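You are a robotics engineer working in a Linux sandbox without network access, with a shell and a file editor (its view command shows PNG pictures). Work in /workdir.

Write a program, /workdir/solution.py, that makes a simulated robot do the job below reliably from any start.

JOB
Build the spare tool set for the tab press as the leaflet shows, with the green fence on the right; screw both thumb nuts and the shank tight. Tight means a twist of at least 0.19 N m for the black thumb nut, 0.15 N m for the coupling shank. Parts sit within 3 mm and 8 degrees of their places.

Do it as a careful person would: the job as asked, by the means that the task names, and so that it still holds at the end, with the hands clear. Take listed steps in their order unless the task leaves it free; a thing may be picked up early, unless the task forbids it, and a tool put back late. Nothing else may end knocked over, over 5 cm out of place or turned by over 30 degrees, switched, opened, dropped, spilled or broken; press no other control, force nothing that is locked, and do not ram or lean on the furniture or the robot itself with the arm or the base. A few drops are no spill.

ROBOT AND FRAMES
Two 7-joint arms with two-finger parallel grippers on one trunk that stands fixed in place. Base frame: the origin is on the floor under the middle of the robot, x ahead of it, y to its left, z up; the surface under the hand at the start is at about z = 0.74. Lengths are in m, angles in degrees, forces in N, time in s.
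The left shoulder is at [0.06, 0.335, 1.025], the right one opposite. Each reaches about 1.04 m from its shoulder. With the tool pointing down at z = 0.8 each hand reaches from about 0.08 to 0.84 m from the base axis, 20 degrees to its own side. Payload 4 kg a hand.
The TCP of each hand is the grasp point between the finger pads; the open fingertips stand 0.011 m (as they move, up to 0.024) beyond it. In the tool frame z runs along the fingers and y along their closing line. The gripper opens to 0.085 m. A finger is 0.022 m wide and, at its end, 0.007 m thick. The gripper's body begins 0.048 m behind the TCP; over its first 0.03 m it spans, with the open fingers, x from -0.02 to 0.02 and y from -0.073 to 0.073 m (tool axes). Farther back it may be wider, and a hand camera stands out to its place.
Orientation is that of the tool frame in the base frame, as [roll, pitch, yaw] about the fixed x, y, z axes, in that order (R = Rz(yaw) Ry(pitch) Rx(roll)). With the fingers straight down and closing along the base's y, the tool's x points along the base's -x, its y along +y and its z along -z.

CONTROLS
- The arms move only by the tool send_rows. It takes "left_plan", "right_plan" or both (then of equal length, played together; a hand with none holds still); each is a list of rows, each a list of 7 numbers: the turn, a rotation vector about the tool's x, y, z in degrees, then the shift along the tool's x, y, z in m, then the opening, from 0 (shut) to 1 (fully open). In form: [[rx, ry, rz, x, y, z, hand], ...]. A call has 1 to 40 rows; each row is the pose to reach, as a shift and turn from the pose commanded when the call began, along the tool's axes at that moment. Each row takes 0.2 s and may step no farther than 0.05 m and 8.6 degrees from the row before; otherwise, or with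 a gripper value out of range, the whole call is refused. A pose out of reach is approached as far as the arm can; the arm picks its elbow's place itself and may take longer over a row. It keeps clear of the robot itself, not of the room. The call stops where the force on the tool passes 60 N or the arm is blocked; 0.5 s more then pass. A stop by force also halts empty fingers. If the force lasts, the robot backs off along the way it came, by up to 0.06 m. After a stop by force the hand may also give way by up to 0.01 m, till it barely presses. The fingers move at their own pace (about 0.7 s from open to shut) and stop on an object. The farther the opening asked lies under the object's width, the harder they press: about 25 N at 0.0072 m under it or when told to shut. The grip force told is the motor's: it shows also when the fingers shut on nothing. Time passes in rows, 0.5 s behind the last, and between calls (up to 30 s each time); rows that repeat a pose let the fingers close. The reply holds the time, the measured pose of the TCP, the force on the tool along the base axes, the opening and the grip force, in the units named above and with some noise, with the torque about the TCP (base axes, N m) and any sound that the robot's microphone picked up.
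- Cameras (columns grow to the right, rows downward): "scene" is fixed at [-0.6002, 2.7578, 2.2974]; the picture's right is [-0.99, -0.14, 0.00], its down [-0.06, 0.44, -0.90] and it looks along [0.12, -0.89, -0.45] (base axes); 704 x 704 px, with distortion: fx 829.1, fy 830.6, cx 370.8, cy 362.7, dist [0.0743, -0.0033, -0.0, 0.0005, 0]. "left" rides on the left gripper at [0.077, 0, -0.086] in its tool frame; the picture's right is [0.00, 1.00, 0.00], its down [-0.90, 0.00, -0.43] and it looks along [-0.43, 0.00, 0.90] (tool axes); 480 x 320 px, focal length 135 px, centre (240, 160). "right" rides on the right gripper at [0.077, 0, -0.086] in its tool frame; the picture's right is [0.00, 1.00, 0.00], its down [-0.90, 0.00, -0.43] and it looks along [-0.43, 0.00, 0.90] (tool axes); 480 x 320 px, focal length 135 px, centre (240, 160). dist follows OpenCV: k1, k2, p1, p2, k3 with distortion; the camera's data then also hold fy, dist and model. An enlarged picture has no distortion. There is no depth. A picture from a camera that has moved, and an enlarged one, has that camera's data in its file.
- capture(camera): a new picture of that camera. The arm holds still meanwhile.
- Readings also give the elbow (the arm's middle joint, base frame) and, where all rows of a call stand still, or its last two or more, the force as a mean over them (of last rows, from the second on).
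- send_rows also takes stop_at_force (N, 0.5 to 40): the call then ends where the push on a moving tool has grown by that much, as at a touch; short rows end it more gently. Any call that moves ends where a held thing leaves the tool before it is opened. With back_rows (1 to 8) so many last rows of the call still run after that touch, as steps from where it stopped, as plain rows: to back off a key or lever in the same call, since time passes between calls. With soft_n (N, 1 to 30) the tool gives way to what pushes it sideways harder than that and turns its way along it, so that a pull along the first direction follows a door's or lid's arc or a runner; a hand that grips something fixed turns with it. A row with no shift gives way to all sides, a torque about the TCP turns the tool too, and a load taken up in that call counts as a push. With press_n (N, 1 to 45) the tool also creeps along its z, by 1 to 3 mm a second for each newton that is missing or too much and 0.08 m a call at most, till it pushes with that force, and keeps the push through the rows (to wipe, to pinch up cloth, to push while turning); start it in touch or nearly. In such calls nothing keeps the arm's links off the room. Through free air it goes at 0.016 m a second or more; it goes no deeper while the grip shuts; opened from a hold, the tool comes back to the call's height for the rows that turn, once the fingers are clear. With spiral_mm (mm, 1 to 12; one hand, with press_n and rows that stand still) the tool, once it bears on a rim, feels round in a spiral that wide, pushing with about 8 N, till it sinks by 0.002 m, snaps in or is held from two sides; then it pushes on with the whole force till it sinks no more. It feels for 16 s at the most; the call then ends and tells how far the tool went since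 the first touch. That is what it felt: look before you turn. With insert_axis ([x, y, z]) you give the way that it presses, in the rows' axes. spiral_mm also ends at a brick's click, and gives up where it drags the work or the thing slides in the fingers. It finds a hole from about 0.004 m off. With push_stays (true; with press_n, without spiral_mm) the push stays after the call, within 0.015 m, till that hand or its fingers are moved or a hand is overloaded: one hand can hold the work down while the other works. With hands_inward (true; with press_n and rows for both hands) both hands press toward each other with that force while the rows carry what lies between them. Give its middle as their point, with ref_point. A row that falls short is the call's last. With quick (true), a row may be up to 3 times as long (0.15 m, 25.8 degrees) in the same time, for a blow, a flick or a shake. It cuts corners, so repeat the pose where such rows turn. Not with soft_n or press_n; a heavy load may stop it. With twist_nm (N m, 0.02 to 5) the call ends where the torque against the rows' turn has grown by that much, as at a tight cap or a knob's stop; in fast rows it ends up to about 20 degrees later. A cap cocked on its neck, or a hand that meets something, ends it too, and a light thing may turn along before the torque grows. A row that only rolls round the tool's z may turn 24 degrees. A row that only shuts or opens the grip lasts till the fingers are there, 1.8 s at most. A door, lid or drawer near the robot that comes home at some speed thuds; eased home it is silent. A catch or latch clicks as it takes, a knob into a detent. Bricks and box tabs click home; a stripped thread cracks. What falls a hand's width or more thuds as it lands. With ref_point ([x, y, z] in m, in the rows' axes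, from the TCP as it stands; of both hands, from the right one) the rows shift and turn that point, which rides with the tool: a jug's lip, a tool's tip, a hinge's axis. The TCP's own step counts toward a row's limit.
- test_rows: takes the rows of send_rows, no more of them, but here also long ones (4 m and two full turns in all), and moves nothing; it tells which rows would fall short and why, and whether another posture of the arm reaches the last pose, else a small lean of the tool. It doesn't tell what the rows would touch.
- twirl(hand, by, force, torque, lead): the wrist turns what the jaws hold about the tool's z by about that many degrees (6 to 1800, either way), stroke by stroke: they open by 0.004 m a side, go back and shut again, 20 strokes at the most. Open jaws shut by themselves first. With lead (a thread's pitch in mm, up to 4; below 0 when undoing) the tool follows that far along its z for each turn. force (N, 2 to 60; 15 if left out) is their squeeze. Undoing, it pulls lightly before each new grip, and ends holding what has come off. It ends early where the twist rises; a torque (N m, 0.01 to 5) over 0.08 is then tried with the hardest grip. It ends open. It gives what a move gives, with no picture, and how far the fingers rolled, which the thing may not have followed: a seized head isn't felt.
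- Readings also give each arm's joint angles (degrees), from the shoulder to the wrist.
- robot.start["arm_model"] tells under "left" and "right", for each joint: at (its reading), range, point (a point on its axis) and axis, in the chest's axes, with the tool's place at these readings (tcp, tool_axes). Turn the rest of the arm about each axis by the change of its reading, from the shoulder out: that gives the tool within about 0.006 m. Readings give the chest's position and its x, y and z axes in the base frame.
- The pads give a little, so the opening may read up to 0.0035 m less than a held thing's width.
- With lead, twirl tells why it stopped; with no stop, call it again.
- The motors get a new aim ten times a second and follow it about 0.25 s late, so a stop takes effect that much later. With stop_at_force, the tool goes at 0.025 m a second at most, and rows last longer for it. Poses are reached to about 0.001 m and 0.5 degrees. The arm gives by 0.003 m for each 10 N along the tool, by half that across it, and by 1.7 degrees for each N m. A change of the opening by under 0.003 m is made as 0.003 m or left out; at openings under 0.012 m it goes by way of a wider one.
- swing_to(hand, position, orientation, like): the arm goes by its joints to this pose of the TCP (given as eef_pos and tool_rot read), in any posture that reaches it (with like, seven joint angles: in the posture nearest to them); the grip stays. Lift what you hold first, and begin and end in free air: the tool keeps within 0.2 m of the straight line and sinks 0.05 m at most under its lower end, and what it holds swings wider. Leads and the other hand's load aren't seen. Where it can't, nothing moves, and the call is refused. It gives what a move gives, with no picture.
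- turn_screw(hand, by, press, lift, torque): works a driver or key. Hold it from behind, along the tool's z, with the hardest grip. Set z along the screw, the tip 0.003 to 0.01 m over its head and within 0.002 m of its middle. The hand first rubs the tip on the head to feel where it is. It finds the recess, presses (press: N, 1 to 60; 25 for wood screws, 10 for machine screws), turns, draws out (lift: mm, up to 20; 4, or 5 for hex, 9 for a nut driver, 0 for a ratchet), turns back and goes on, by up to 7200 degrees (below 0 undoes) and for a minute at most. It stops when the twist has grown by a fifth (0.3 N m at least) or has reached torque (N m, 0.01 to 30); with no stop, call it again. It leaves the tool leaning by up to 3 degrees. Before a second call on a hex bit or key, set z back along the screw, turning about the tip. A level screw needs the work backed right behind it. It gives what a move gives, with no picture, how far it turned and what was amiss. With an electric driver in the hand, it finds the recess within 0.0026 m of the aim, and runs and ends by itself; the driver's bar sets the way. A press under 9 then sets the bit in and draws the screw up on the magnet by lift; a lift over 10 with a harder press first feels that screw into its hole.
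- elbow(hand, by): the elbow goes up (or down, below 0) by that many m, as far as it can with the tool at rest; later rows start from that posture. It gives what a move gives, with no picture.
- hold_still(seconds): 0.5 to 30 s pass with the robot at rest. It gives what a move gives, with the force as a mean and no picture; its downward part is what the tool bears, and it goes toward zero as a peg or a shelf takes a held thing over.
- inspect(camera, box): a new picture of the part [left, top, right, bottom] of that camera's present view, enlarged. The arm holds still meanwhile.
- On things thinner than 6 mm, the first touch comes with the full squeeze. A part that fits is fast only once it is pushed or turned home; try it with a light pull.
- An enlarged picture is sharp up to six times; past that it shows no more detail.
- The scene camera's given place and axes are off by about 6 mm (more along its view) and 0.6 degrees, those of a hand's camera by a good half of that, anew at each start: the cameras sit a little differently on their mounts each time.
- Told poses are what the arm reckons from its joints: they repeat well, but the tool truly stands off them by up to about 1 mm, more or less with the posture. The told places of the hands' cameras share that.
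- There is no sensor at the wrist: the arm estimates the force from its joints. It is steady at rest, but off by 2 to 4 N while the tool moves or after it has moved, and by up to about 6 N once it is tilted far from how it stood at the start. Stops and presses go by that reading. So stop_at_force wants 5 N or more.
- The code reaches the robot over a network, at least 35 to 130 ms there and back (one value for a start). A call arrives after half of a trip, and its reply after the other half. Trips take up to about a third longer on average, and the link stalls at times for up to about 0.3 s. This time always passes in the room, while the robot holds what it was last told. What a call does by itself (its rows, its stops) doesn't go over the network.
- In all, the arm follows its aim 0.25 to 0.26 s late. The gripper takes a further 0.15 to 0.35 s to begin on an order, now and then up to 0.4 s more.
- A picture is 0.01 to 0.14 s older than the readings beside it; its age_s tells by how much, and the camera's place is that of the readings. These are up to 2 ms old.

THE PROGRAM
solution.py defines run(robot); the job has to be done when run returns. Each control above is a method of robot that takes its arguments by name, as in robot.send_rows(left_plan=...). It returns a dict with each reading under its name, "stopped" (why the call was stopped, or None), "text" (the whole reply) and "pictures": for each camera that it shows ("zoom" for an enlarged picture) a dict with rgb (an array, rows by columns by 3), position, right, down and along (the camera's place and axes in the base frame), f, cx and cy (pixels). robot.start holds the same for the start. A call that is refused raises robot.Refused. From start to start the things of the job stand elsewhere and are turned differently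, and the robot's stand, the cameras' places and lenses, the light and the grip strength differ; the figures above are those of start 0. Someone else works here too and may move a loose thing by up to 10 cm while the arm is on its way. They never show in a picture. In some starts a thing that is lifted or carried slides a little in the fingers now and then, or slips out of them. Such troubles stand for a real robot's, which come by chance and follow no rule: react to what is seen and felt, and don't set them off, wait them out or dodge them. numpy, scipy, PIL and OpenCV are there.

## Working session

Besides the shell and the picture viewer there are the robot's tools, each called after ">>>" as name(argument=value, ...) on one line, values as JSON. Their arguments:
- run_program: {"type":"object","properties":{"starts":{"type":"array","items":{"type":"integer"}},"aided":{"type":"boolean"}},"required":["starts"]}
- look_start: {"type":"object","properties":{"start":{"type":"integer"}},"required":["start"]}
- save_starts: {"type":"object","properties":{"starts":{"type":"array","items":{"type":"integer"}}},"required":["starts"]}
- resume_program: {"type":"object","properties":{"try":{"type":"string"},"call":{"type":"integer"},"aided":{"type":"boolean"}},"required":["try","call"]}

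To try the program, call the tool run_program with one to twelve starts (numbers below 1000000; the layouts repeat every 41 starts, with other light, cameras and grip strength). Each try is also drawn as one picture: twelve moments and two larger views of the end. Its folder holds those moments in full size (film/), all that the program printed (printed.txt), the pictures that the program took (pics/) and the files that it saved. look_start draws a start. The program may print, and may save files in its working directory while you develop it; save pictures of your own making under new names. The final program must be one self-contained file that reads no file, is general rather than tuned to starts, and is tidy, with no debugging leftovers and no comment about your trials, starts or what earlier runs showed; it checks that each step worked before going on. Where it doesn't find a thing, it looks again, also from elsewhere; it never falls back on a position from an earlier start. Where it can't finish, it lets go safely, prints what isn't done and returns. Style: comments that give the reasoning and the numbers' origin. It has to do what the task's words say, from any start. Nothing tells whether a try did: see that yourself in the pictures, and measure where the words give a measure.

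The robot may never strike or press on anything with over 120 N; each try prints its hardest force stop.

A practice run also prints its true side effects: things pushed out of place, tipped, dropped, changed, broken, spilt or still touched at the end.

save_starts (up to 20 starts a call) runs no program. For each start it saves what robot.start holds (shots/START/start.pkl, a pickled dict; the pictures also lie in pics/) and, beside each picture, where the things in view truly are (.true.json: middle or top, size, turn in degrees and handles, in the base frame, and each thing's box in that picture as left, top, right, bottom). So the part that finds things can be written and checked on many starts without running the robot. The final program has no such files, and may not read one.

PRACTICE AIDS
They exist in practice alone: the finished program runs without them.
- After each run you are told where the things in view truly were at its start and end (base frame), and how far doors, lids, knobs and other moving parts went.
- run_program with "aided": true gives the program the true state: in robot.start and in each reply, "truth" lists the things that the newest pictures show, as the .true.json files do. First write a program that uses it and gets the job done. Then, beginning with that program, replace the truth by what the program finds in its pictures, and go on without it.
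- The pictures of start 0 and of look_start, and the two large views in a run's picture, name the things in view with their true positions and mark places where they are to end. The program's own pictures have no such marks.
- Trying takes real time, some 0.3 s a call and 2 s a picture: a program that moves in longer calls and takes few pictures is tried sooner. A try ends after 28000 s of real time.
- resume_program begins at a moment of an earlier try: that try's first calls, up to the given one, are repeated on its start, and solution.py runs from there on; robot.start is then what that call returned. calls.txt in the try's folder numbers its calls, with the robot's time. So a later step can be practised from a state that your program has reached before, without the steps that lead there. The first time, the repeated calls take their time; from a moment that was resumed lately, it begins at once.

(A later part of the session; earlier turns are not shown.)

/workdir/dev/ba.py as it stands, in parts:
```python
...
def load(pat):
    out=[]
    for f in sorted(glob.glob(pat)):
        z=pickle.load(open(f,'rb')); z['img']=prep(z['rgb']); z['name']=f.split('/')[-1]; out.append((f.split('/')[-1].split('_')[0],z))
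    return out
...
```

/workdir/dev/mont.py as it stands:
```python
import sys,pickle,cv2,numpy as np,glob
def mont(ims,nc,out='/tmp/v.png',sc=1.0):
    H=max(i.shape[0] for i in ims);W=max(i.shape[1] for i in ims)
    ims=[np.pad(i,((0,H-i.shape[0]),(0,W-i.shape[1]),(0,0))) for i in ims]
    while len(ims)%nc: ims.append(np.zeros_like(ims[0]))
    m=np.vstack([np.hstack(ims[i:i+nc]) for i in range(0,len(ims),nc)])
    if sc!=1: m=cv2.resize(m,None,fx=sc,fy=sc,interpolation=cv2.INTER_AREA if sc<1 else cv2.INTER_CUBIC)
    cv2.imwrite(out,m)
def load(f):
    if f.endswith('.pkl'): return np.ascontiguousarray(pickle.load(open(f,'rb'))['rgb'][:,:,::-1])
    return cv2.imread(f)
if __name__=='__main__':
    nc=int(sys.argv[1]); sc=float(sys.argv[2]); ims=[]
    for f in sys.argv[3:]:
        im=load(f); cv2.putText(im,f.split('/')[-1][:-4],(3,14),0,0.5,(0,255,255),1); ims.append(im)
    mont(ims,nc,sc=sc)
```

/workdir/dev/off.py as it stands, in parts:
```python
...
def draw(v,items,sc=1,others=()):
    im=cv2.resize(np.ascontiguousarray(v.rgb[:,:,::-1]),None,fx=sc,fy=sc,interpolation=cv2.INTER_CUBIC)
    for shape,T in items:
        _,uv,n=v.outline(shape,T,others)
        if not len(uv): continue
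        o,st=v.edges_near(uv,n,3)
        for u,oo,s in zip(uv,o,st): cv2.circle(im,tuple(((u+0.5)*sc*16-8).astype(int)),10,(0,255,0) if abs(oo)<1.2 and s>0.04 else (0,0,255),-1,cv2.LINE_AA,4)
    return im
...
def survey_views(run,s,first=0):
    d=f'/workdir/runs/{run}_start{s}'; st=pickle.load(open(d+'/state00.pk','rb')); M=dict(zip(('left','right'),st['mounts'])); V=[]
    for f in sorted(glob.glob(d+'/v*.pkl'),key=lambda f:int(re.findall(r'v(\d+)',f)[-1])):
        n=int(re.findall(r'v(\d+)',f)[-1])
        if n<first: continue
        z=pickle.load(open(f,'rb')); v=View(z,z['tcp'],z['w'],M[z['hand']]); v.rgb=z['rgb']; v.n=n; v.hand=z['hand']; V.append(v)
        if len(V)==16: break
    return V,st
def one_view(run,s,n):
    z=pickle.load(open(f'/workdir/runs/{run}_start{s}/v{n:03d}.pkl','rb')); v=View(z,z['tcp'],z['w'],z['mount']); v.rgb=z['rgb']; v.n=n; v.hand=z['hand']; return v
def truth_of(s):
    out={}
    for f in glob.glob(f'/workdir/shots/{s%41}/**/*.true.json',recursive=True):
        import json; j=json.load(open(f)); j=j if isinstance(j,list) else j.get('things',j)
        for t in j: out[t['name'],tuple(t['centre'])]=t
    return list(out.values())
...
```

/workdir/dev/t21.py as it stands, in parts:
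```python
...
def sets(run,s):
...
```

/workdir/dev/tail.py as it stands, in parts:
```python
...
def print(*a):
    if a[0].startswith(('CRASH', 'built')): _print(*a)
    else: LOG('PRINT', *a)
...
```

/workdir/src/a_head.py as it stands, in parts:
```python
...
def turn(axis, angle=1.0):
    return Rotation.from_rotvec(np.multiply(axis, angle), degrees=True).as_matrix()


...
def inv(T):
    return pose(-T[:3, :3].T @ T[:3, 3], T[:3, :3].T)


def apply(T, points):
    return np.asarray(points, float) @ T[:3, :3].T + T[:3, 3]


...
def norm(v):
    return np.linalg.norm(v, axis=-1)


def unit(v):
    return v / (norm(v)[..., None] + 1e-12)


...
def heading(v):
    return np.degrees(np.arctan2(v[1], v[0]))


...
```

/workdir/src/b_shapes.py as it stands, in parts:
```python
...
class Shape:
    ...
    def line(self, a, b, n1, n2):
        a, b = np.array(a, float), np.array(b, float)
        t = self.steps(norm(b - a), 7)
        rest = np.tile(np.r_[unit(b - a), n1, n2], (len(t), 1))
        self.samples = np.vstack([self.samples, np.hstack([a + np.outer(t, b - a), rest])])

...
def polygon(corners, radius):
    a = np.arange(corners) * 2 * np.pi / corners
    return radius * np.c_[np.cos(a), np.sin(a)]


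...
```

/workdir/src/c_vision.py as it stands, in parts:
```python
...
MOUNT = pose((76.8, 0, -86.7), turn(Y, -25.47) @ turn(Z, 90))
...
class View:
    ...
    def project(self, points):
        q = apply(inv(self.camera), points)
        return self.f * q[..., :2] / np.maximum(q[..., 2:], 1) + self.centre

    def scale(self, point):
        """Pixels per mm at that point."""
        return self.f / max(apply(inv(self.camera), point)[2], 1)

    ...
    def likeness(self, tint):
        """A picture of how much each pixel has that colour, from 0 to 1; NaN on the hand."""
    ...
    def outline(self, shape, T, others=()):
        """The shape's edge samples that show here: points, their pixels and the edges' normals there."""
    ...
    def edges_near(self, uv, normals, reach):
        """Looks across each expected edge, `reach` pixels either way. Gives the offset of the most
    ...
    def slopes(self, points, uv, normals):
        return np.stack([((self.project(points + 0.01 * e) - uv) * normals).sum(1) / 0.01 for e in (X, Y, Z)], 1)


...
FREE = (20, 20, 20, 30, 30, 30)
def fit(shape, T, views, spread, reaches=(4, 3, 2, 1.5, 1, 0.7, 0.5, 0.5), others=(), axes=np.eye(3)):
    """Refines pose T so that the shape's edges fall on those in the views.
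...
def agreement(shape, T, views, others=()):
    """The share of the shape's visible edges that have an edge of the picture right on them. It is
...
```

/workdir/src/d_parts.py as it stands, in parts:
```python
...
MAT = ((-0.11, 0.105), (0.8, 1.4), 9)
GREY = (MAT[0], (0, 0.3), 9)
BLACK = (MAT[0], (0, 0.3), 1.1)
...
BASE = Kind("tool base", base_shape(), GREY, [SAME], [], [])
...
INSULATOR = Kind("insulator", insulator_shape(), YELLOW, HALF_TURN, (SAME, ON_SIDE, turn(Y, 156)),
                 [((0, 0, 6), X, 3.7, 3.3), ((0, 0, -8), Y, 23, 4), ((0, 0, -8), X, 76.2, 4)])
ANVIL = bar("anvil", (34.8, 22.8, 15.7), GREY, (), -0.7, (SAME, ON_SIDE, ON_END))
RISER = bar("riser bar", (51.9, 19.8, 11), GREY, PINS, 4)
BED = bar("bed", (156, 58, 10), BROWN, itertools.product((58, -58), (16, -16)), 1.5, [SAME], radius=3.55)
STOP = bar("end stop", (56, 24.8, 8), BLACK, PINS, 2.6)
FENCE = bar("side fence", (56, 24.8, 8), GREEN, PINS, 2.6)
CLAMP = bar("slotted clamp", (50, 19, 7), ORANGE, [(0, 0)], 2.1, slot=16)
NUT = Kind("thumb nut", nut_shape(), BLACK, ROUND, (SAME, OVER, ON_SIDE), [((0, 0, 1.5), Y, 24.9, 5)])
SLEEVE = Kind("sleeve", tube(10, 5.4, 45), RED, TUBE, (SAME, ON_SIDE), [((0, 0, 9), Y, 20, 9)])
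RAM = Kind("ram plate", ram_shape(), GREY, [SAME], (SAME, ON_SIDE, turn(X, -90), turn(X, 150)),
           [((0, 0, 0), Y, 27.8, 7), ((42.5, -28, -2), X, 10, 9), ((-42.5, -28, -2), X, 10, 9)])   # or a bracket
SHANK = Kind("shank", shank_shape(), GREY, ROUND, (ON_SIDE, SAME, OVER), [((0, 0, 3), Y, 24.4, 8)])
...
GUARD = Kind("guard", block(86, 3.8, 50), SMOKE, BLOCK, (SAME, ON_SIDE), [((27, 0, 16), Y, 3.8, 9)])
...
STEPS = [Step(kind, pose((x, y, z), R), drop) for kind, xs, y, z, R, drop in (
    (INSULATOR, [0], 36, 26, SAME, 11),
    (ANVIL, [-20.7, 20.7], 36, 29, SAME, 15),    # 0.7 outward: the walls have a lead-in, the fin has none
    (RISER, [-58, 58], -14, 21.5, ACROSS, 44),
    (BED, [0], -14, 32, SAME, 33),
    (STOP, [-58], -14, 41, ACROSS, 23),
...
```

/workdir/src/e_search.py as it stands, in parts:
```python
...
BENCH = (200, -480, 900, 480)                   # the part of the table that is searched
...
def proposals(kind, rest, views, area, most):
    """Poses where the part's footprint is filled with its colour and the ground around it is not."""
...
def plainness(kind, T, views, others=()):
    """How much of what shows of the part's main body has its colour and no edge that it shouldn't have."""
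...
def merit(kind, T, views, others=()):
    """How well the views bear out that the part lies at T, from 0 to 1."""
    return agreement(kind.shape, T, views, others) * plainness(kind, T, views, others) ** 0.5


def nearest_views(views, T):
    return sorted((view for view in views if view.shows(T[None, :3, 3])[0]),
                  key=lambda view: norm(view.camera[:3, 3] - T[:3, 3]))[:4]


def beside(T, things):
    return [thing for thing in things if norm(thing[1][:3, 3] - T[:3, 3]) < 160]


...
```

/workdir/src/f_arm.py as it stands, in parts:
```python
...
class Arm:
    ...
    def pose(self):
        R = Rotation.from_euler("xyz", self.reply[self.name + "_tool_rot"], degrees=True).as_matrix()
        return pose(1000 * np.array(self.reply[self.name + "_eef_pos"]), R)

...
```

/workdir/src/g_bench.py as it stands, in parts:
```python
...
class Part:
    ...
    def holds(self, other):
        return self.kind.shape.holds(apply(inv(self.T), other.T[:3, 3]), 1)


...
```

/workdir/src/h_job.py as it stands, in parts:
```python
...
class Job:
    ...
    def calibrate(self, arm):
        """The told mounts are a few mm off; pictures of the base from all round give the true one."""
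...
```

```bash
cd /workdir
grep -n "^calibrate\|TROUBLE calib" runs/018_start8/log.txt | cut -c1-120 | head; grep -B14 "^calibrate.*left" runs/018_start8/log.txt | grep -o "#[0-9]* .* l " | head -8 | cut -c1-20 | tr '\n' ' '; cat dev/t10.py; sed -n 1,200p src/b_shapes.py | head -120
```

```text
30:TROUBLE calibrate the base isn't seen well enough
58:calibrate [27s] right base [595.11 116.58 737.05   0.01   0.   -92.02] mount [-0.13 -1.92  7.77  0.04  0.05 -0.22]
67:calibrate [31s] left base [594.45 119.08 739.91   0.02   0.   -92.61] mount [-4.46  1.27  1.16 -0.18 -0.07  0.16]
#101 t=143.2 (2.6s)  #103 t=146.2 (2.5s)  #105 t=148.6 (2.0s)  #107 t=152.3 (3.1s)  #109 t=155.3 (2.6s)  #111 t=158.3 (2.5s)  from off import *
for a in sys.argv[1:]:
    run,s=a.split(':'); V,st=survey_views(run,int(s)); need=collections.Counter(x.kind for x in STEPS); out=[]
    for k,n in need.items():
        r=search(k,V,k.rests[:1],[(BASE.shape,st['base'])]); keep=[]
        for m,T in r:
            if all(norm(T[:3,3]-U[:3,3])>10 for _,U in keep): keep.append((m,T))
        out.append(k.name.split()[-1][:4]+' '+' '.join(f'{m*100:.0f}' for m,_ in keep[:n])+'/'+(f'{keep[n][0]*100:.0f}' if len(keep)>n else '-'))
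    print(a,', '.join(out))

# ---------------------------------------------------------------------------------------------
# Shapes: unions of convex solids that know their edges
# ---------------------------------------------------------------------------------------------

class Shape:
    """A rigid thing in its own frame.

    Its edges are kept as samples about `gap` mm apart. Each is a row: point, tangent and the
    normals of the two faces that meet there. An edge can show if either face looks at the camera.
    """

    def __init__(self, gap=1.5):
        self.gap = gap
        self.samples = np.zeros((0, 12))
        self.solids = []       # each a set of planes (normal, offset) with the solid behind them
        self.corners = []      # each solid's corner points
        self.rounds = []       # cylinders, whose outlines depend on where they are seen from
        self.holes = []

    def steps(self, length, least):
        n = max(least, round(length / self.gap))
        return (np.arange(n) + 0.5) / n

    def line(self, a, b, n1, n2):
        a, b = np.array(a, float), np.array(b, float)
        t = self.steps(norm(b - a), 7)
        rest = np.tile(np.r_[unit(b - a), n1, n2], (len(t), 1))
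        self.samples = np.vstack([self.samples, np.hstack([a + np.outer(t, b - a), rest])])

    def rim(self, x, y, r, z, up, outer, arc=(0, 360)):
        span = np.radians(arc[1] - arc[0])
        a = np.radians(arc[0]) + span * self.steps(span * r, round(span * 3))
        c, s, o = np.cos(a), np.sin(a), 0 * a
        face = np.c_[o, o, o + up]
        rows = np.c_[x + r * c, y + r * s, z + o, -s, c, o, face, np.c_[c, s, o] if outer else face]
        self.samples = np.vstack([self.samples, rows])
        return self

    def solid(self, outline, z0, z1):
        """Adds an upright prism's body, without edges. Returns its sides' normals."""
        side = np.roll(outline, -1, 0) - outline
        normals = unit(np.c_[side[:, 1], -side[:, 0], 0 * side[:, 0]])
        planes = np.c_[normals, (normals[:, :2] * outline).sum(1)]
        self.solids.append(np.vstack([planes, [0, 0, 1, z1], [0, 0, -1, -z0]]))
        self.corners.append(np.array([[*p, z] for z in (z0, z1) for p in outline]))
        return normals

    def prism(self, outline, z0, z1):
        normals = self.solid(np.array(outline, float), z0, z1)
        for i, a in enumerate(outline):
            b = outline[(i + 1) % len(outline)]
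            self.line([*a, z1], [*b, z1], normals[i], Z)
            self.line([*a, z0], [*b, z0], normals[i], -Z)
            self.line([*a, z0], [*a, z1], normals[i], normals[i - 1])
        return self

    def box(self, xs, ys, zs):
        return self.prism(rectangle(xs, ys), *zs)

    def cylinder(self, x, y, r, z0, z1, rims=(-1, 1)):
        for up in rims:
            self.rim(x, y, r, z1 if up > 0 else z0, up, outer=True)
        self.rounds.append((x, y, r, z0, z1))
        self.solid(polygon(12, r) + (x, y), z0, z1)
        return self

    def hole(self, x, y, r, z0, z1, half_length=0):
        """A through hole, or a slot along x."""
        for z, up in ((z0, -1), (z1, 1)):
            self.rim(x + half_length, y, r, z, up, False, (-90, 90))
            self.rim(x - half_length, y, r, z, up, False, (90, 270))
            for side in (y - r, y + r) if half_length else ():
                self.line([x - half_length, side, z], [x + half_length, side, z], up * Z, up * Z)
        self.holes.append((x, y, r, half_length))
        return self

    def points(self):
        return np.vstack(self.corners)

    def holds(self, points, grow=0.0):
        """Which points lie in the shape, grown by that much."""
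        return np.any([(points @ planes[:, :3].T < planes[:, 3] + grow).all(-1) for planes in self.solids], 0)

    def hides(self, points, eye, grow=-0.15):
        """Which points the shape, grown by that much, hides from the eye (all in its frame)."""
        hidden = np.zeros(len(points), bool)
        for planes in self.solids:
            height = points @ planes[:, :3].T - planes[:, 3] - grow
            rate = (eye - points) @ planes[:, :3].T + 1e-9
            t = -height / rate
            hidden |= np.where(rate < 0, t, 0).max(1) < np.where(rate > 0, t, 1).min(1).clip(max=1)
        return hidden

    def edges(self, eye):
        """The edge samples that show from the eye: points and tangents."""
        rows = [self.samples]
        for x, y, r, z0, z1 in self.rounds:
            towards = eye * (1, 1, 0) - (x, y, 0)
            z = z0 + (z1 - z0) * self.steps(z1 - z0, 2)
            for side in (1, -1) if norm(towards) > r else ():
                out = turn(Z, side * np.degrees(np.arccos(r / norm(towards)))) @ unit(towards)
                rest = np.tile(np.r_[Z, unit(eye - (x, y, z0)), Z], (len(z), 1))
                rows.append(np.hstack([out * r + (x, y, 0) + np.outer(z, Z), rest]))
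        rows = np.vstack(rows)
        sight = unit(eye - rows[:, :3])
        rows = rows[np.maximum((sight * rows[:, 6:9]).sum(1), (sight * rows[:, 9:]).sum(1)) > 0.05]
        rows = rows[~self.hides(rows[:, :3], eye)]
        return rows[:, :3], rows[:, 3:6]


def rectangle(xs, ys):
    (x0, x1), (y0, y1) = sorted(xs), sorted(ys)
    return np.array([(x0, y0), (x1, y0), (x1, y1), (x0, y1)], float)


def polygon(corners, radius):
    a = np.arange(corners) * 2 * np.pi / corners
    return radius * np.c_[np.cos(a), np.sin(a)]
```

```bash
cd /workdir; sed -n 120,175p src/b_shapes.py; cat > dev/mk18.py <<'E'
# good mounts + base for the run-018 starts
src=open('/workdir/dev/t21.py').read().split("if __name__")[0]; exec(src)
D=pickle.load(open('/workdir/dev/bases18.pk','rb')); out={}
for s,B in D.items():
    if s==6: continue
    V,C=sets('018',s)
    if s==8: C['left']=[one_view('018',8,n) for n in range(102,113,2)]
    Ms={}
    for h,c in C.items():
        M=MOUNT.copy()
        for v in c: v.mount=M
        T,sh=calibrate(BASE.shape,B,c,[]); Ms[h]=M; print(s,h[0],round(sh,2),end='; ')
    out[s]=Ms,T
pickle.dump(out,open('/workdir/dev/cal18.pk','wb'))
E
python3 dev/mk18.py
cat >> dev/off.py <<'E'
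def good(s,first=0):
    """run-018 survey with good mounts"""
    Ms,B=pickle.load(open('/workdir/dev/cal18.pk','rb'))[s]; V,_=survey_views('018',s,first)
    for v in V: v.mount=Ms[v.hand]
    return V,B
def good_view(s,n):
    v=one_view('018',s,n); v.mount=pickle.load(open('/workdir/dev/cal18.pk','rb'))[s][0][v.hand]; return v
E
python3 - <<'E'
exec(open('/workdir/dev/off.py').read())
V,B=good(13)
ims=[v.rgb[:,:,::-1] for v in V]
cv2.imwrite('/tmp/v.png',cv2.resize(np.vstack([np.hstack(ims[i:i+4]) for i in range(0,16,4)]),None,fx=0.8,fy=0.8,interpolation=cv2.INTER_AREA))
print([ (t['name'],t['centre']) for t in truth_of(13)])
E
```

```text
def block(length, width, height, holes=(), radius=3.8, slot=0):
    """A box about its middle, long along x, with through holes at the given (x, y)."""
    shape = Shape(1.5 if length < 100 else 2.5)
    shape.box((-length / 2, length / 2), (-width / 2, width / 2), (-height / 2, height / 2))
    for x, y in holes:
        shape.hole(x, y, radius, -height / 2, height / 2, slot)
    return shape


def tube(radius, bore, height):
    return Shape().cylinder(0, 0, radius, -height / 2, height / 2).hole(0, 0, bore, -height / 2, height / 2)


def base_shape():
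    """Origin on the mat under its middle; x to the right, y towards the posts (the leaflet's back)."""
    shape = Shape(2.5).box((-85, 85), (-60, 60), (2, 15))
    for side in (1, -1):
        for x, y, r, top in ((64, 36, 4.95, 84), (58, 2, 2.95, 50), (58, -30, 2.95, 59.6)):   # post, dowel, stud
            shape.cylinder(side * x, y, r, 15, top - 1.5, rims=(-1,))
            shape.rim(side * x, y, r - 1, top, 1, outer=False)                     # the tip's chamfer
        shape.solid(rectangle((side * 39, side * 42.7), (19.8, 52.2)), 15, 26.4)   # the pocket's walls
        shape.solid(rectangle((-39, 39), (36 + side * 12.5, 36 + side * 16.2)), 15, 26.4)
    # The walls are chamfered inside, so only their outer edges are sharp.
    shape.samples = np.vstack([shape.samples, Shape(2.5).box((-42.7, 42.7), (19.8, 52.2), (15, 26.4)).samples])
    return shape


def insulator_shape():
    return Shape().box((-38.1, 38.1), (-11.5, 11.5), (-10, -5.9)).box((-1.85, 1.85), (-11.5, 11.5), (-5.9, 10))


def nut_shape():
    return Shape(1.2).cylinder(0, 0, 12.45, -3.5, 7).cylinder(0, 0, 8, -7, -3.5, rims=(-1,)).hole(0, 0, 3.3, -7, 7)


def ram_shape():
    """Origin in the middle of the plate, with the stud above, the punch below and the brackets at -y."""
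    shape = block(155.7, 27.8, 13.6, ((64, 0), (-64, 0)), 5.65).cylinder(0, 0, 3.6, 6.8, 15.3, rims=(1,))
    for side in (1, -1):
        shape.box((side * 2, side * 36.8), (-8.3, 8.3), (-20.8, -6.8))
        shape.box((side * 37.6, side * 47.4), (-24.5, -13.9), (-17.7, 7.2))
    return shape


def shank_shape():
    """Along z: the hexagon with the threaded hole, a collar, a groove and the head."""
    shape = Shape(1.2).prism(polygon(6, 12.55), -16, -6).rim(0, 0, 4.2, -16, -1, outer=False)
    return shape.cylinder(0, 0, 12.2, -6, 0).cylinder(0, 0, 9, 2, 8).cylinder(0, 0, 12.2, 10, 15.4)


1 r 0.84; 1 l 0.81; 2 r 0.82; 2 l 0.8; 3 r 0.87; 3 l 0.82; 4 r 0.8; 4 l 0.81; 8 r 0.85; 8 l 0.86; 9 r 0.85; 9 l 0.83; 10 r 0.86; 10 l 0.81; 12 r 0.82; 12 l 0.82; 13 r 0.84; 13 l 0.75; 14 r 0.85; 14 l 0.81; 17 r 0.85; 17 l 0.76; [('tool base', [0.54, 0.101, 0.782]), ('anvil insulator', [0.616, -0.107, 0.75]), ('bakelite bed', [0.666, 0.161, 0.745]), ('steel anvil', [0.673, -0.006, 0.748]), ('riser bar', [0.425, 0.156, 0.745]), ('end stop', [0.418, 0.306, 0.744]), ('slotted clamp', [0.592, 0.311, 0.743]), ('setting sleeve', [0.673, -0.078, 0.762]), ('steel anvil', [0.533, -0.093, 0.748]), ('riser bar', [0.497, 0.286, 0.745]), ('side fence', [0.637, 0.382, 0.744]), ('slotted clamp', [0.43, 0.221, 0.743]), ('setting sleeve', [0.326, -0.079, 0.762]), ('ram plate', [0.708, 0.196, 0.759]), ('smoked guard', [0.725, 0.37, 0.769]), ('black thumb nut', [0.467, -0.046, 0.747])]
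```

View /tmp/v.png

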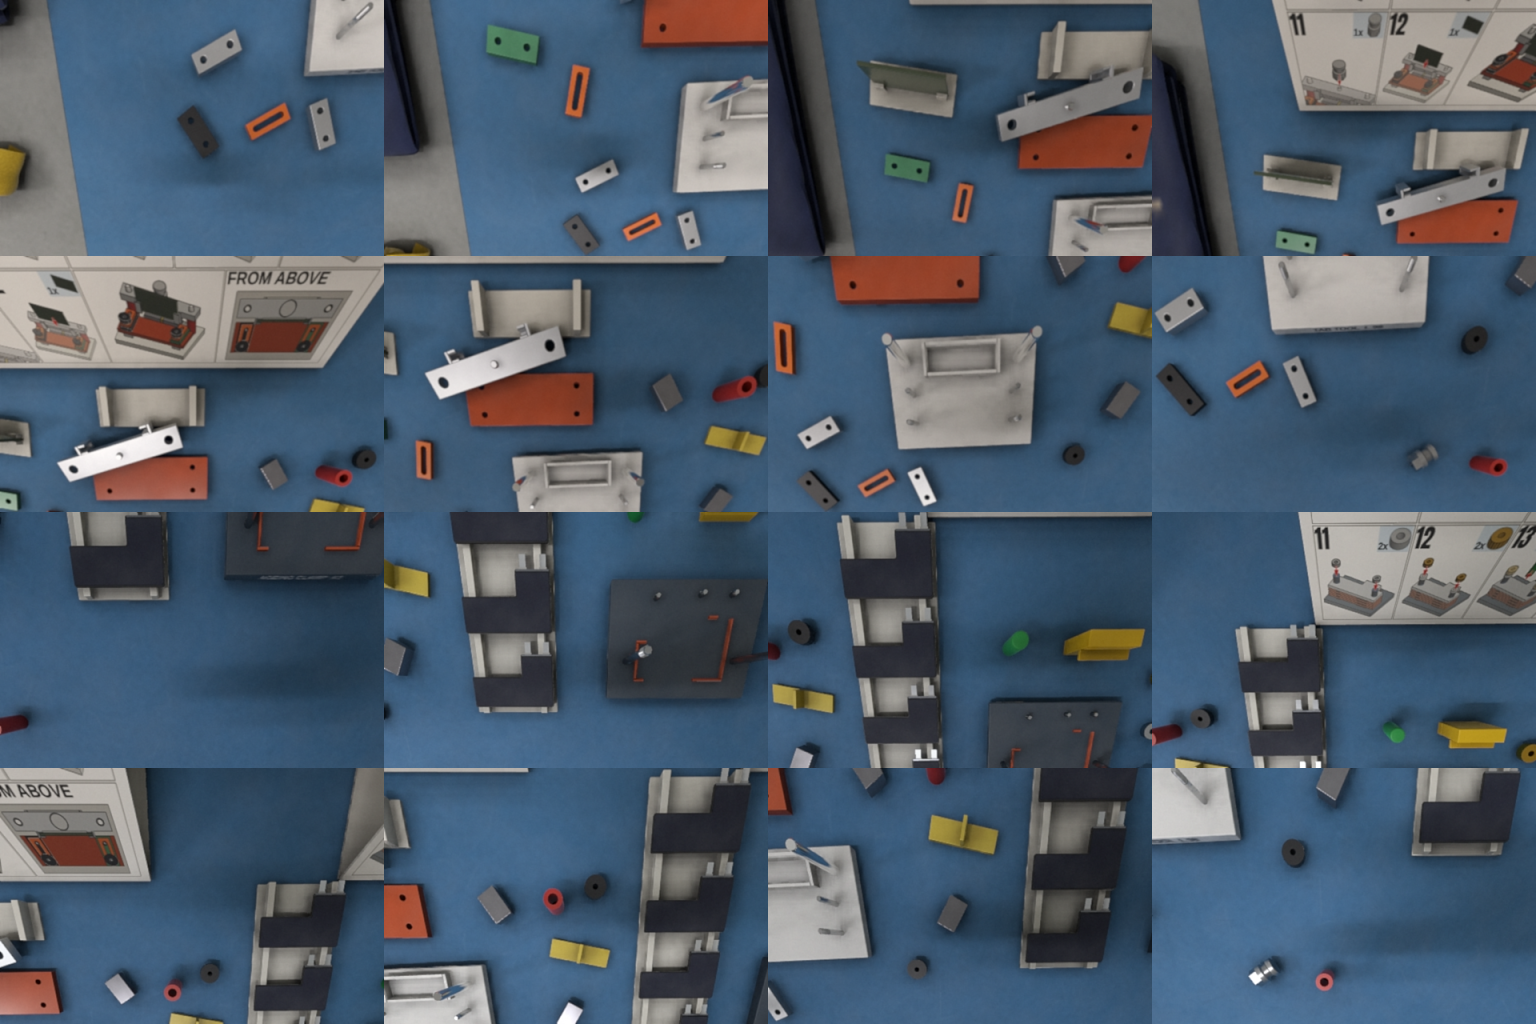

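```bash
cd /workdir; cat > dev/cand.py <<'E'
exec(open('/workdir/dev/off.py').read())
NAMES={'anvil insulator':INSULATOR,'bakelite bed':BED,'steel anvil':ANVIL,'riser bar':RISER,'end stop':STOP,'slotted clamp':CLAMP,'setting sleeve':SLEEVE,'side fence':FENCE,'ram plate':RAM,'smoked guard':GUARD,'black thumb nut':NUT}
for s in map(int,sys.argv[1:]):
    V,B=good(s); out=[]; others=[(BASE.shape,B)]
    for kind in dict.fromkeys(x.kind for x in STEPS):
        for ri,rest in enumerate(kind.rests if kind in (ANVIL,SHANK,NUT) else kind.rests[:1]):
            for rank,T in enumerate(proposals(kind,rest,V,BENCH,24 if kind.tint in(GREY,BLACK) and kind is not RAM else 8)):
                if any(shape.holds(apply(inv(at), T[:3, 3]), 2) for shape, at in others): continue
                near, around = nearest_views(V, T), beside(T, others)
                seeds = [pose(T[:3, 3], turn(Z, heading(T[:3, 0])) @ R @ rest[:3, :3]) for R in kind.seeds]
                rough = [fit(kind.shape, seed, near[:3], kind.spread, (6, 4, 3, 2), around) for seed in seeds]
                U, _ = fit(kind.shape, max(rough, key=lambda r: r[1])[0], near, kind.spread, (2, 1.5, 1, 1), around)
                out.append((kind.name,ri,rank,T,U,merit(kind,U,near,around)))
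    pickle.dump(out,open(f'/workdir/dev/cand{s}.pk','wb'))
E
export OMP_NUM_THREADS=1 OPENBLAS_NUM_THREADS=1; time ( (python3 dev/cand.py 1 2 3 4 8 9 & python3 dev/cand.py 10 12 13 14 17 & wait) 2>&1 | tail -5)
```

```text
real	5m27.941s
user	9m48.209s
sys	0m5.481s
```

```bash
cd /workdir; cat > dev/ev.py <<'E'
exec(open('/workdir/dev/off.py').read())
NAMES={'anvil insulator':INSULATOR,'bakelite bed':BED,'steel anvil':ANVIL,'riser bar':RISER,'end stop':STOP,'slotted clamp':CLAMP,'setting sleeve':SLEEVE,'side fence':FENCE,'ram plate':RAM,'smoked guard':GUARD,'black thumb nut':NUT}
KINDS={k.name:k for k in dict.fromkeys(x.kind for x in STEPS)}
STARTS=(1,2,3,4,8,9,10,12,13,14,17)
def labelled(s):
    """label: 1 true, 0 false, 2 on another part of the job / wrong rest"""
    C=pickle.load(open(f'/workdir/dev/cand{s}.pk','rb')); tr=[(NAMES[t['name']],np.array(t['centre'])*1000) for t in truth_of(s) if t['name'] in NAMES]
    for k,n in ((NUT,2),(SHANK,1)):   # not listed in the truth: the best candidates
        for c in sorted([c for c in C if c[0]==k.name and c[1]==0],key=lambda c:-c[5]):
            if sum(a is k for a,_ in tr)<n and all(norm(c[4][:2,3]-p[:2])>15 for _,p in tr): tr.append((k,c[4][:3,3]))
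    out=[]
    for name,ri,rank,T,U,m in C:
        k=KINDS[name]; d=[(norm(U[:2,3]-p[:2]),a,i) for i,(a,p) in enumerate(tr)]
        own=min([x for x in d if x[1] is k],key=lambda x:x[0],default=(99,0,0))
        lab=1 if own[0]<(14 if k in(RAM,GUARD) else 4.5) and ri==0 else 2 if min(x[0] for x in d)<25 else 0
        out.append((k,ri,rank,U,m,lab,own[2]))
    return out,tr
if __name__=='__main__':
    for s in STARTS:
        L,tr=labelled(s); line=[]
        for i,(k,p) in enumerate(tr):
            c=[x for x in L if x[5]==1 and x[6]==i]
            if not c: line.append(f'{k.name} MISSING {p.round()}')
            else:
                b=max(c,key=lambda x:x[4])
                if b[4]<0.5 or b[2]>5: line.append(f'{k.name} m{b[4]:.2f} r{b[2]}')
        fl=sorted([x for x in L if x[5]==0],key=lambda x:-x[4])[:3]
        print(s,'; '.join(line),'| false',[(x[0].name[:5],x[1],round(x[4],2),*x[3][:2,3].round().astype(int).tolist()) for x in fl])
E
python3 dev/ev.py
```

```text
1 anvil m0.58 r7 | false [('shank', 1, 0.35, 713, -393), ('anvil', 0, 0.33, 820, -68), ('shank', 1, 0.32, 857, -245)]
2  | false [('anvil', 1, 0.38, 814, -63), ('anvil', 1, 0.35, 813, 75), ('anvil', 0, 0.34, 816, -59)]
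3 anvil m0.77 r8; slotted clamp m0.23 r4; ram plate m0.46 r0 | false [('anvil', 1, 0.43, 601, -418), ('anvil', 1, 0.42, 592, -409), ('end s', 0, 0.42, 597, -430)]
4 guard m0.47 r0 | false [('riser', 0, 0.3, 746, 17), ('anvil', 1, 0.28, 748, 13), ('anvil', 2, 0.28, 739, 39)]
8 anvil m0.82 r6 | false [('riser', 0, 0.43, 545, -427), ('end s', 0, 0.41, 548, -430), ('shank', 1, 0.39, 584, -450)]
9 anvil m0.57 r12; ram plate m0.30 r2 | false [('riser', 0, 0.44, 602, -476), ('riser', 0, 0.41, 497, -476), ('riser', 0, 0.39, 586, -460)]
10 anvil m0.65 r7; guard MISSING [775. 207. 769.] | false [('anvil', 2, 0.35, 801, 38), ('thumb', 2, 0.35, 798, -338), ('anvil', 1, 0.34, 791, -339)]
12 sleeve m0.38 r0; slotted clamp m0.48 r1; guard m0.46 r5; shank m0.50 r6 | false [('shank', 1, 0.3, 810, -215), ('thumb', 2, 0.3, 585, -399), ('anvil', 2, 0.29, 656, -316)]
13 anvil m0.47 r2; sleeve m0.38 r1; anvil m0.57 r20; guard m0.44 r0; shank m0.48 r1 | false [('anvil', 1, 0.46, 504, -357), ('anvil', 0, 0.46, 599, -367), ('riser', 0, 0.4, 496, -376)]
14 anvil m0.71 r8; shank m0.64 r8 | false [('end s', 0, 0.41, 549, -430), ('riser', 0, 0.41, 546, -427), ('anvil', 1, 0.37, 547, -418)]
17 shank m0.56 r11 | false [('thumb', 2, 0.39, 749, -338), ('thumb', 2, 0.39, 583, -338), ('thumb', 2, 0.36, 694, -422)]
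```

```bash
cd /workdir; cat > dev/feat.py <<'E'
src=open('/workdir/dev/ev.py').read().split("if __name__")[0]; exec(src)
def signed(shape,T,views,others=()):
    D=polygon(8,1); exp=np.zeros(8); fnd=np.zeros(8); a=b=1e-9
    for view in views:
        points, uv, normals = view.outline(shape, T, others)
        if len(uv):
            offset, strength = view.edges_near(uv, normals, 3)
            slack = max(1.0, 0.35 * view.scale(T[:3, 3]))
            hit = np.clip(strength / 0.06, 0, 1) * np.exp(-0.5 * (offset / slack) ** 2)
            out=np.sign(((uv-view.project(T[:3,3]))*normals).sum(1))[:,None]*normals
            across = unit(view.slopes(points, uv, out))[:, :2]
            w=(across@D.T).clip(0)**4; exp+=w.sum(0); fnd+=hit@w; a+=hit.sum(); b+=len(hit)
    return float(((fnd+3*a/b*0.7)/(exp+3)).min())
def mask_of(view,shape,T):
    m=np.zeros((320,480),np.uint8)
    for c in shape.corners: cv2.fillConvexPoly(m,cv2.convexHull(view.project(apply(T,c)).clip(-1e4,1e4).round().astype(np.int32)),1)
    return m
def ring(shape,T,views,others=()):
    vals=[];ins=[]
    for v in views:
        m=mask_of(v,shape,T); sc=v.scale(T[:3,3]); d=cv2.distanceTransform(1-m,cv2.DIST_L2,3)/sc
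        r=(d>2.5)&(d<6)
        for o in others: r&=mask_of(v,*o)==0
        L=v.likeness(MAT); x=L[r]; vals.append(x[np.isfinite(x)]); x=L[cv2.erode(m,np.ones((3,3),np.uint8))>0]; ins.append(x[np.isfinite(x)])
    if not vals: return 0,1
    x=np.concatenate(vals); y=np.concatenate(ins)
    return (float(np.mean(x>0.25)) if len(x) else 0),(float(np.mean(y>0.5)) if len(y) else 1)
if __name__=='__main__':
    rows=[]
    for s in STARTS:
        V,B=good(s); L,tr=labelled(s)
        for k,ri,rank,U,m,lab,i in L:
            if m<0.15 and lab!=1: continue
            near=nearest_views(V,U); ar=beside(U,[(BASE.shape,B)])
            rows.append((s,k.name,ri,lab,i,U,m,agreement(k.shape,U,near,ar),plainness(k,U,near,ar),signed(k.shape,U,near,ar),*ring(k.shape,U,near,ar)))
    pickle.dump(rows,open('/workdir/dev/feat.pk','wb'))
E
time python3 dev/feat.py; python3 - <<'E'
import pickle,numpy as np
R=pickle.load(open('/workdir/dev/feat.pk','rb'))
best={}
for r in R:
    if r[3]==1 and r[6]>best.get((r[0],r[4]),[0]*7)[6]: best[r[0],r[4]]=r
T=list(best.values()); F=[r for r in R if r[3]==0]; O=[r for r in R if r[3]==2]
np.set_printoptions(precision=2,suppress=True,linewidth=160)
for n,S in (('true',T),('false',[r for r in F if r[6]>0.25]),('other',[r for r in O if r[6]>0.25])):
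    A=np.array([r[6:] for r in S]); print(n,len(S)); 
    for q in (0,5,25,50,75,95,100): print('  ',q,np.percentile(A,q,axis=0))
f=lambda r:min(r[7],r[9]*1.1)*r[8]**.5*(0.4+0.6*r[10])
for n,S,k in (('true low',T,1),('false high',F,-1),('other high',O,-1)):
    print(n)
    for r in sorted(S,key=lambda r:k*f(r))[:8]: print('  ',r[0],r[1],r[2],r[5][:2,3].round(),np.array(r[6:]),round(f(r),2))
E
```

```text
true 186
   0 [0.23 0.38 0.26 0.35 0.19 0.  ]
   5 [0.48 0.57 0.51 0.49 0.41 0.  ]
   25 [0.61 0.68 0.79 0.63 1.   0.  ]
   50 [0.68 0.76 0.87 0.73 1.   0.02]
   75 [0.75 0.82 0.91 0.79 1.   0.07]
   95 [0.82 0.88 0.96 0.86 1.   0.14]
   100 [0.88 0.92 0.97 0.91 1.   0.22]
false 393
   0 [0.25 0.25 0.35 0.08 0.   0.  ]
   5 [0.25 0.28 0.47 0.11 0.   0.  ]
   25 [0.27 0.32 0.62 0.16 0.26 0.  ]
   50 [0.29 0.35 0.8  0.22 0.37 0.02]
   75 [0.32 0.38 0.9  0.26 0.52 0.07]
   95 [0.4  0.44 0.94 0.34 0.57 0.16]
   100 [0.46 0.51 0.96 0.48 0.72 0.27]
other 530
   0 [0.25 0.26 0.28 0.1  0.41 0.  ]
   5 [0.26 0.29 0.44 0.16 0.58 0.02]
   25 [0.28 0.32 0.65 0.21 0.73 0.06]
   50 [0.3  0.36 0.74 0.28 0.83 0.11]
   75 [0.34 0.41 0.86 0.34 0.94 0.2 ]
   95 [0.39 0.48 0.92 0.43 1.   0.33]
   100 [0.49 0.56 0.94 0.51 1.   0.45]
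true low
   3 slotted clamp 0 [693. -11.] [0.23 0.44 0.26 0.35 0.5  0.  ] 0.14
   9 ram plate 0 [721.  20.] [0.3  0.38 0.63 0.36 0.41 0.04] 0.19
   4 guard 0 [796. 113.] [0.47 0.52 0.8  0.4  0.24 0.  ] 0.21
   13 guard 0 [723. 359.] [0.44 0.49 0.82 0.38 0.37 0.  ] 0.23
   14 guard 0 [792. 300.] [0.52 0.6  0.76 0.5  0.2  0.  ] 0.25
   12 guard 0 [709. 106.] [0.46 0.54 0.72 0.49 0.26 0.  ] 0.26
   1 guard 0 [777. 151.] [0.6  0.7  0.73 0.56 0.19 0.  ] 0.27
   3 ram plate 0 [681. -32.] [0.46 0.49 0.88 0.36 0.82 0.01] 0.33
false high
   2 riser bar 0 [809.  73.] [0.29 0.41 0.59 0.36 0.62 0.19] 0.24
   9 shank 2 [717. -43.] [0.31 0.36 0.74 0.32 0.57 0.06] 0.23
   3 shank 2 [814. -95.] [0.33 0.43 0.58 0.4  0.45 0.01] 0.22
   2 anvil 1 [814. -63.] [0.38 0.47 0.65 0.35 0.51 0.09] 0.22
   9 shank 0 [723. -40.] [0.34 0.39 0.76 0.31 0.57 0.01] 0.22
   3 anvil 1 [ 549. -414.] [0.35 0.38 0.85 0.35 0.34 0.08] 0.21
   3 riser bar 0 [ 512. -412.] [0.34 0.36 0.88 0.28 0.55 0.07] 0.21
   3 shank 0 [ 530. -414.] [0.34 0.36 0.88 0.33 0.36 0.  ] 0.21
other high
   1 thumb nut 1 [ 640. -239.] [0.46 0.53 0.76 0.5  1.   0.11] 0.46
   8 thumb nut 1 [ 667. -111.] [0.45 0.53 0.74 0.51 1.   0.14] 0.45
   2 thumb nut 1 [500. -70.] [0.45 0.51 0.78 0.51 1.   0.12] 0.45
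   2 thumb nut 1 [ 536. -273.] [0.42 0.51 0.68 0.48 1.   0.14] 0.42
   1 thumb nut 1 [ 552. -212.] [0.44 0.53 0.68 0.47 0.98 0.13] 0.42
   4 thumb nut 1 [ 783. -293.] [0.42 0.49 0.73 0.5  1.   0.11] 0.42
   4 thumb nut 1 [ 461. -144.] [0.42 0.5  0.68 0.45 1.   0.12] 0.41
   3 anvil 1 [ 638. -146.] [0.41 0.43 0.88 0.4  0.97 0.06] 0.4
real	1m32.492s
user	1m32.246s
sys	0m0.317s
```

```bash
cd /workdir; python3 - <<'E'
import pickle,numpy as np
R=pickle.load(open('/workdir/dev/feat.pk','rb'))
best={}
for r in R:
    if r[3]==1 and r[6]>best.get((r[0],r[4]),[0]*7)[6]: best[r[0],r[4]]=r
np.set_printoptions(precision=2,suppress=True,linewidth=160)
for k in dict.fromkeys(r[1] for r in best.values()):
    A=np.array([r[7:10] for r in best.values() if r[1]==k]); O=[min(r[7],r[9]*1.05)*r[8]**.5 for r in R if r[1]==k and r[3]==2]; F=[min(r[7],r[9]*1.05)*r[8]**.5 for r in R if r[1]==k and r[3]==0]
    print(k.ljust(14),len(A),'min',A.min(0),'med',np.median(A,0),'false',round(max(F+[0]),2),'other',round(max(O+[0]),2))
E
cat > /tmp/a.py <<'E'
src=open('/workdir/dev/ev.py').read().split("if __name__")[0]; exec(src)
ims=[]
for s,k,p,R in ((10,GUARD,None,None),(13,SLEEVE,(672,-79),None),(12,SLEEVE,None,None),(13,GUARD,None,None)):
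    V,B=good(s); L,tr=labelled(s)
    c=[x for x in L if x[0] is k and x[5]==1]
    if c:
        bs={}
        for x in c:
            if x[4]>bs.get(x[6],[0]*5)[4]: bs[x[6]]=x
        T=min(bs.values(),key=lambda x:x[4])[3]
    else:
        t=[t for t in truth_of(s) if 'guard' in t['name']][0]; T=pose(np.array(t['centre'])*1000,turn(Z,t['yaw'])); print(t)
    row=[]
    for v in (nearest_views(V,T)*2)[:4]:
        im=draw(v,[(k.shape,T)],3); u=(v.project(T[:3,3])*3).astype(int); im=np.pad(im,((200,200),(200,200),(0,0))); row.append(im[u[1]+60:u[1]+340,u[0]+20:u[0]+380])
    ims.append(np.hstack(row))
cv2.imwrite('/tmp/v.png',np.vstack(ims))
E
python3 /tmp/a.py
```

```text
insulator      11 min [0.66 0.79 0.61] med [0.79 0.85 0.77] false 0.21 other 0
anvil          22 min [0.5  0.82 0.43] med [0.77 0.89 0.72] false 0.34 other 0.4
riser bar      22 min [0.53 0.83 0.49] med [0.72 0.92 0.68] false 0.29 other 0.3
bed            11 min [0.61 0.76 0.46] med [0.71 0.92 0.62] false 0.22 other 0
end stop       11 min [0.64 0.87 0.62] med [0.81 0.91 0.78] false 0.26 other 0.24
side fence     11 min [0.68 0.92 0.63] med [0.8  0.96 0.76] false 0 other 0.13
slotted clamp  22 min [0.44 0.26 0.35] med [0.76 0.8  0.74] false 0.22 other 0.15
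thumb nut      22 min [0.61 0.86 0.6 ] med [0.84 0.9  0.82] false 0.33 other 0.46
sleeve         22 min [0.53 0.43 0.46] med [0.86 0.52 0.85] false 0 other 0
ram plate      11 min [0.38 0.63 0.36] med [0.64 0.87 0.62] false 0.27 other 0
shank          11 min [0.57 0.68 0.52] med [0.65 0.81 0.59] false 0.33 other 0.39
guard          10 min [0.49 0.71 0.38] med [0.68 0.77 0.58] false 0.26 other 0
{'name': 'smoked guard', 'centre': [0.775, 0.207, 0.769], 'size': [0.086, 0.004, 0.05], 'yaw': -83.0, 'tilt': 0, 'foot_top_z': [0.744, 0.794], 'box': [257, 203, 282, 214]}
```

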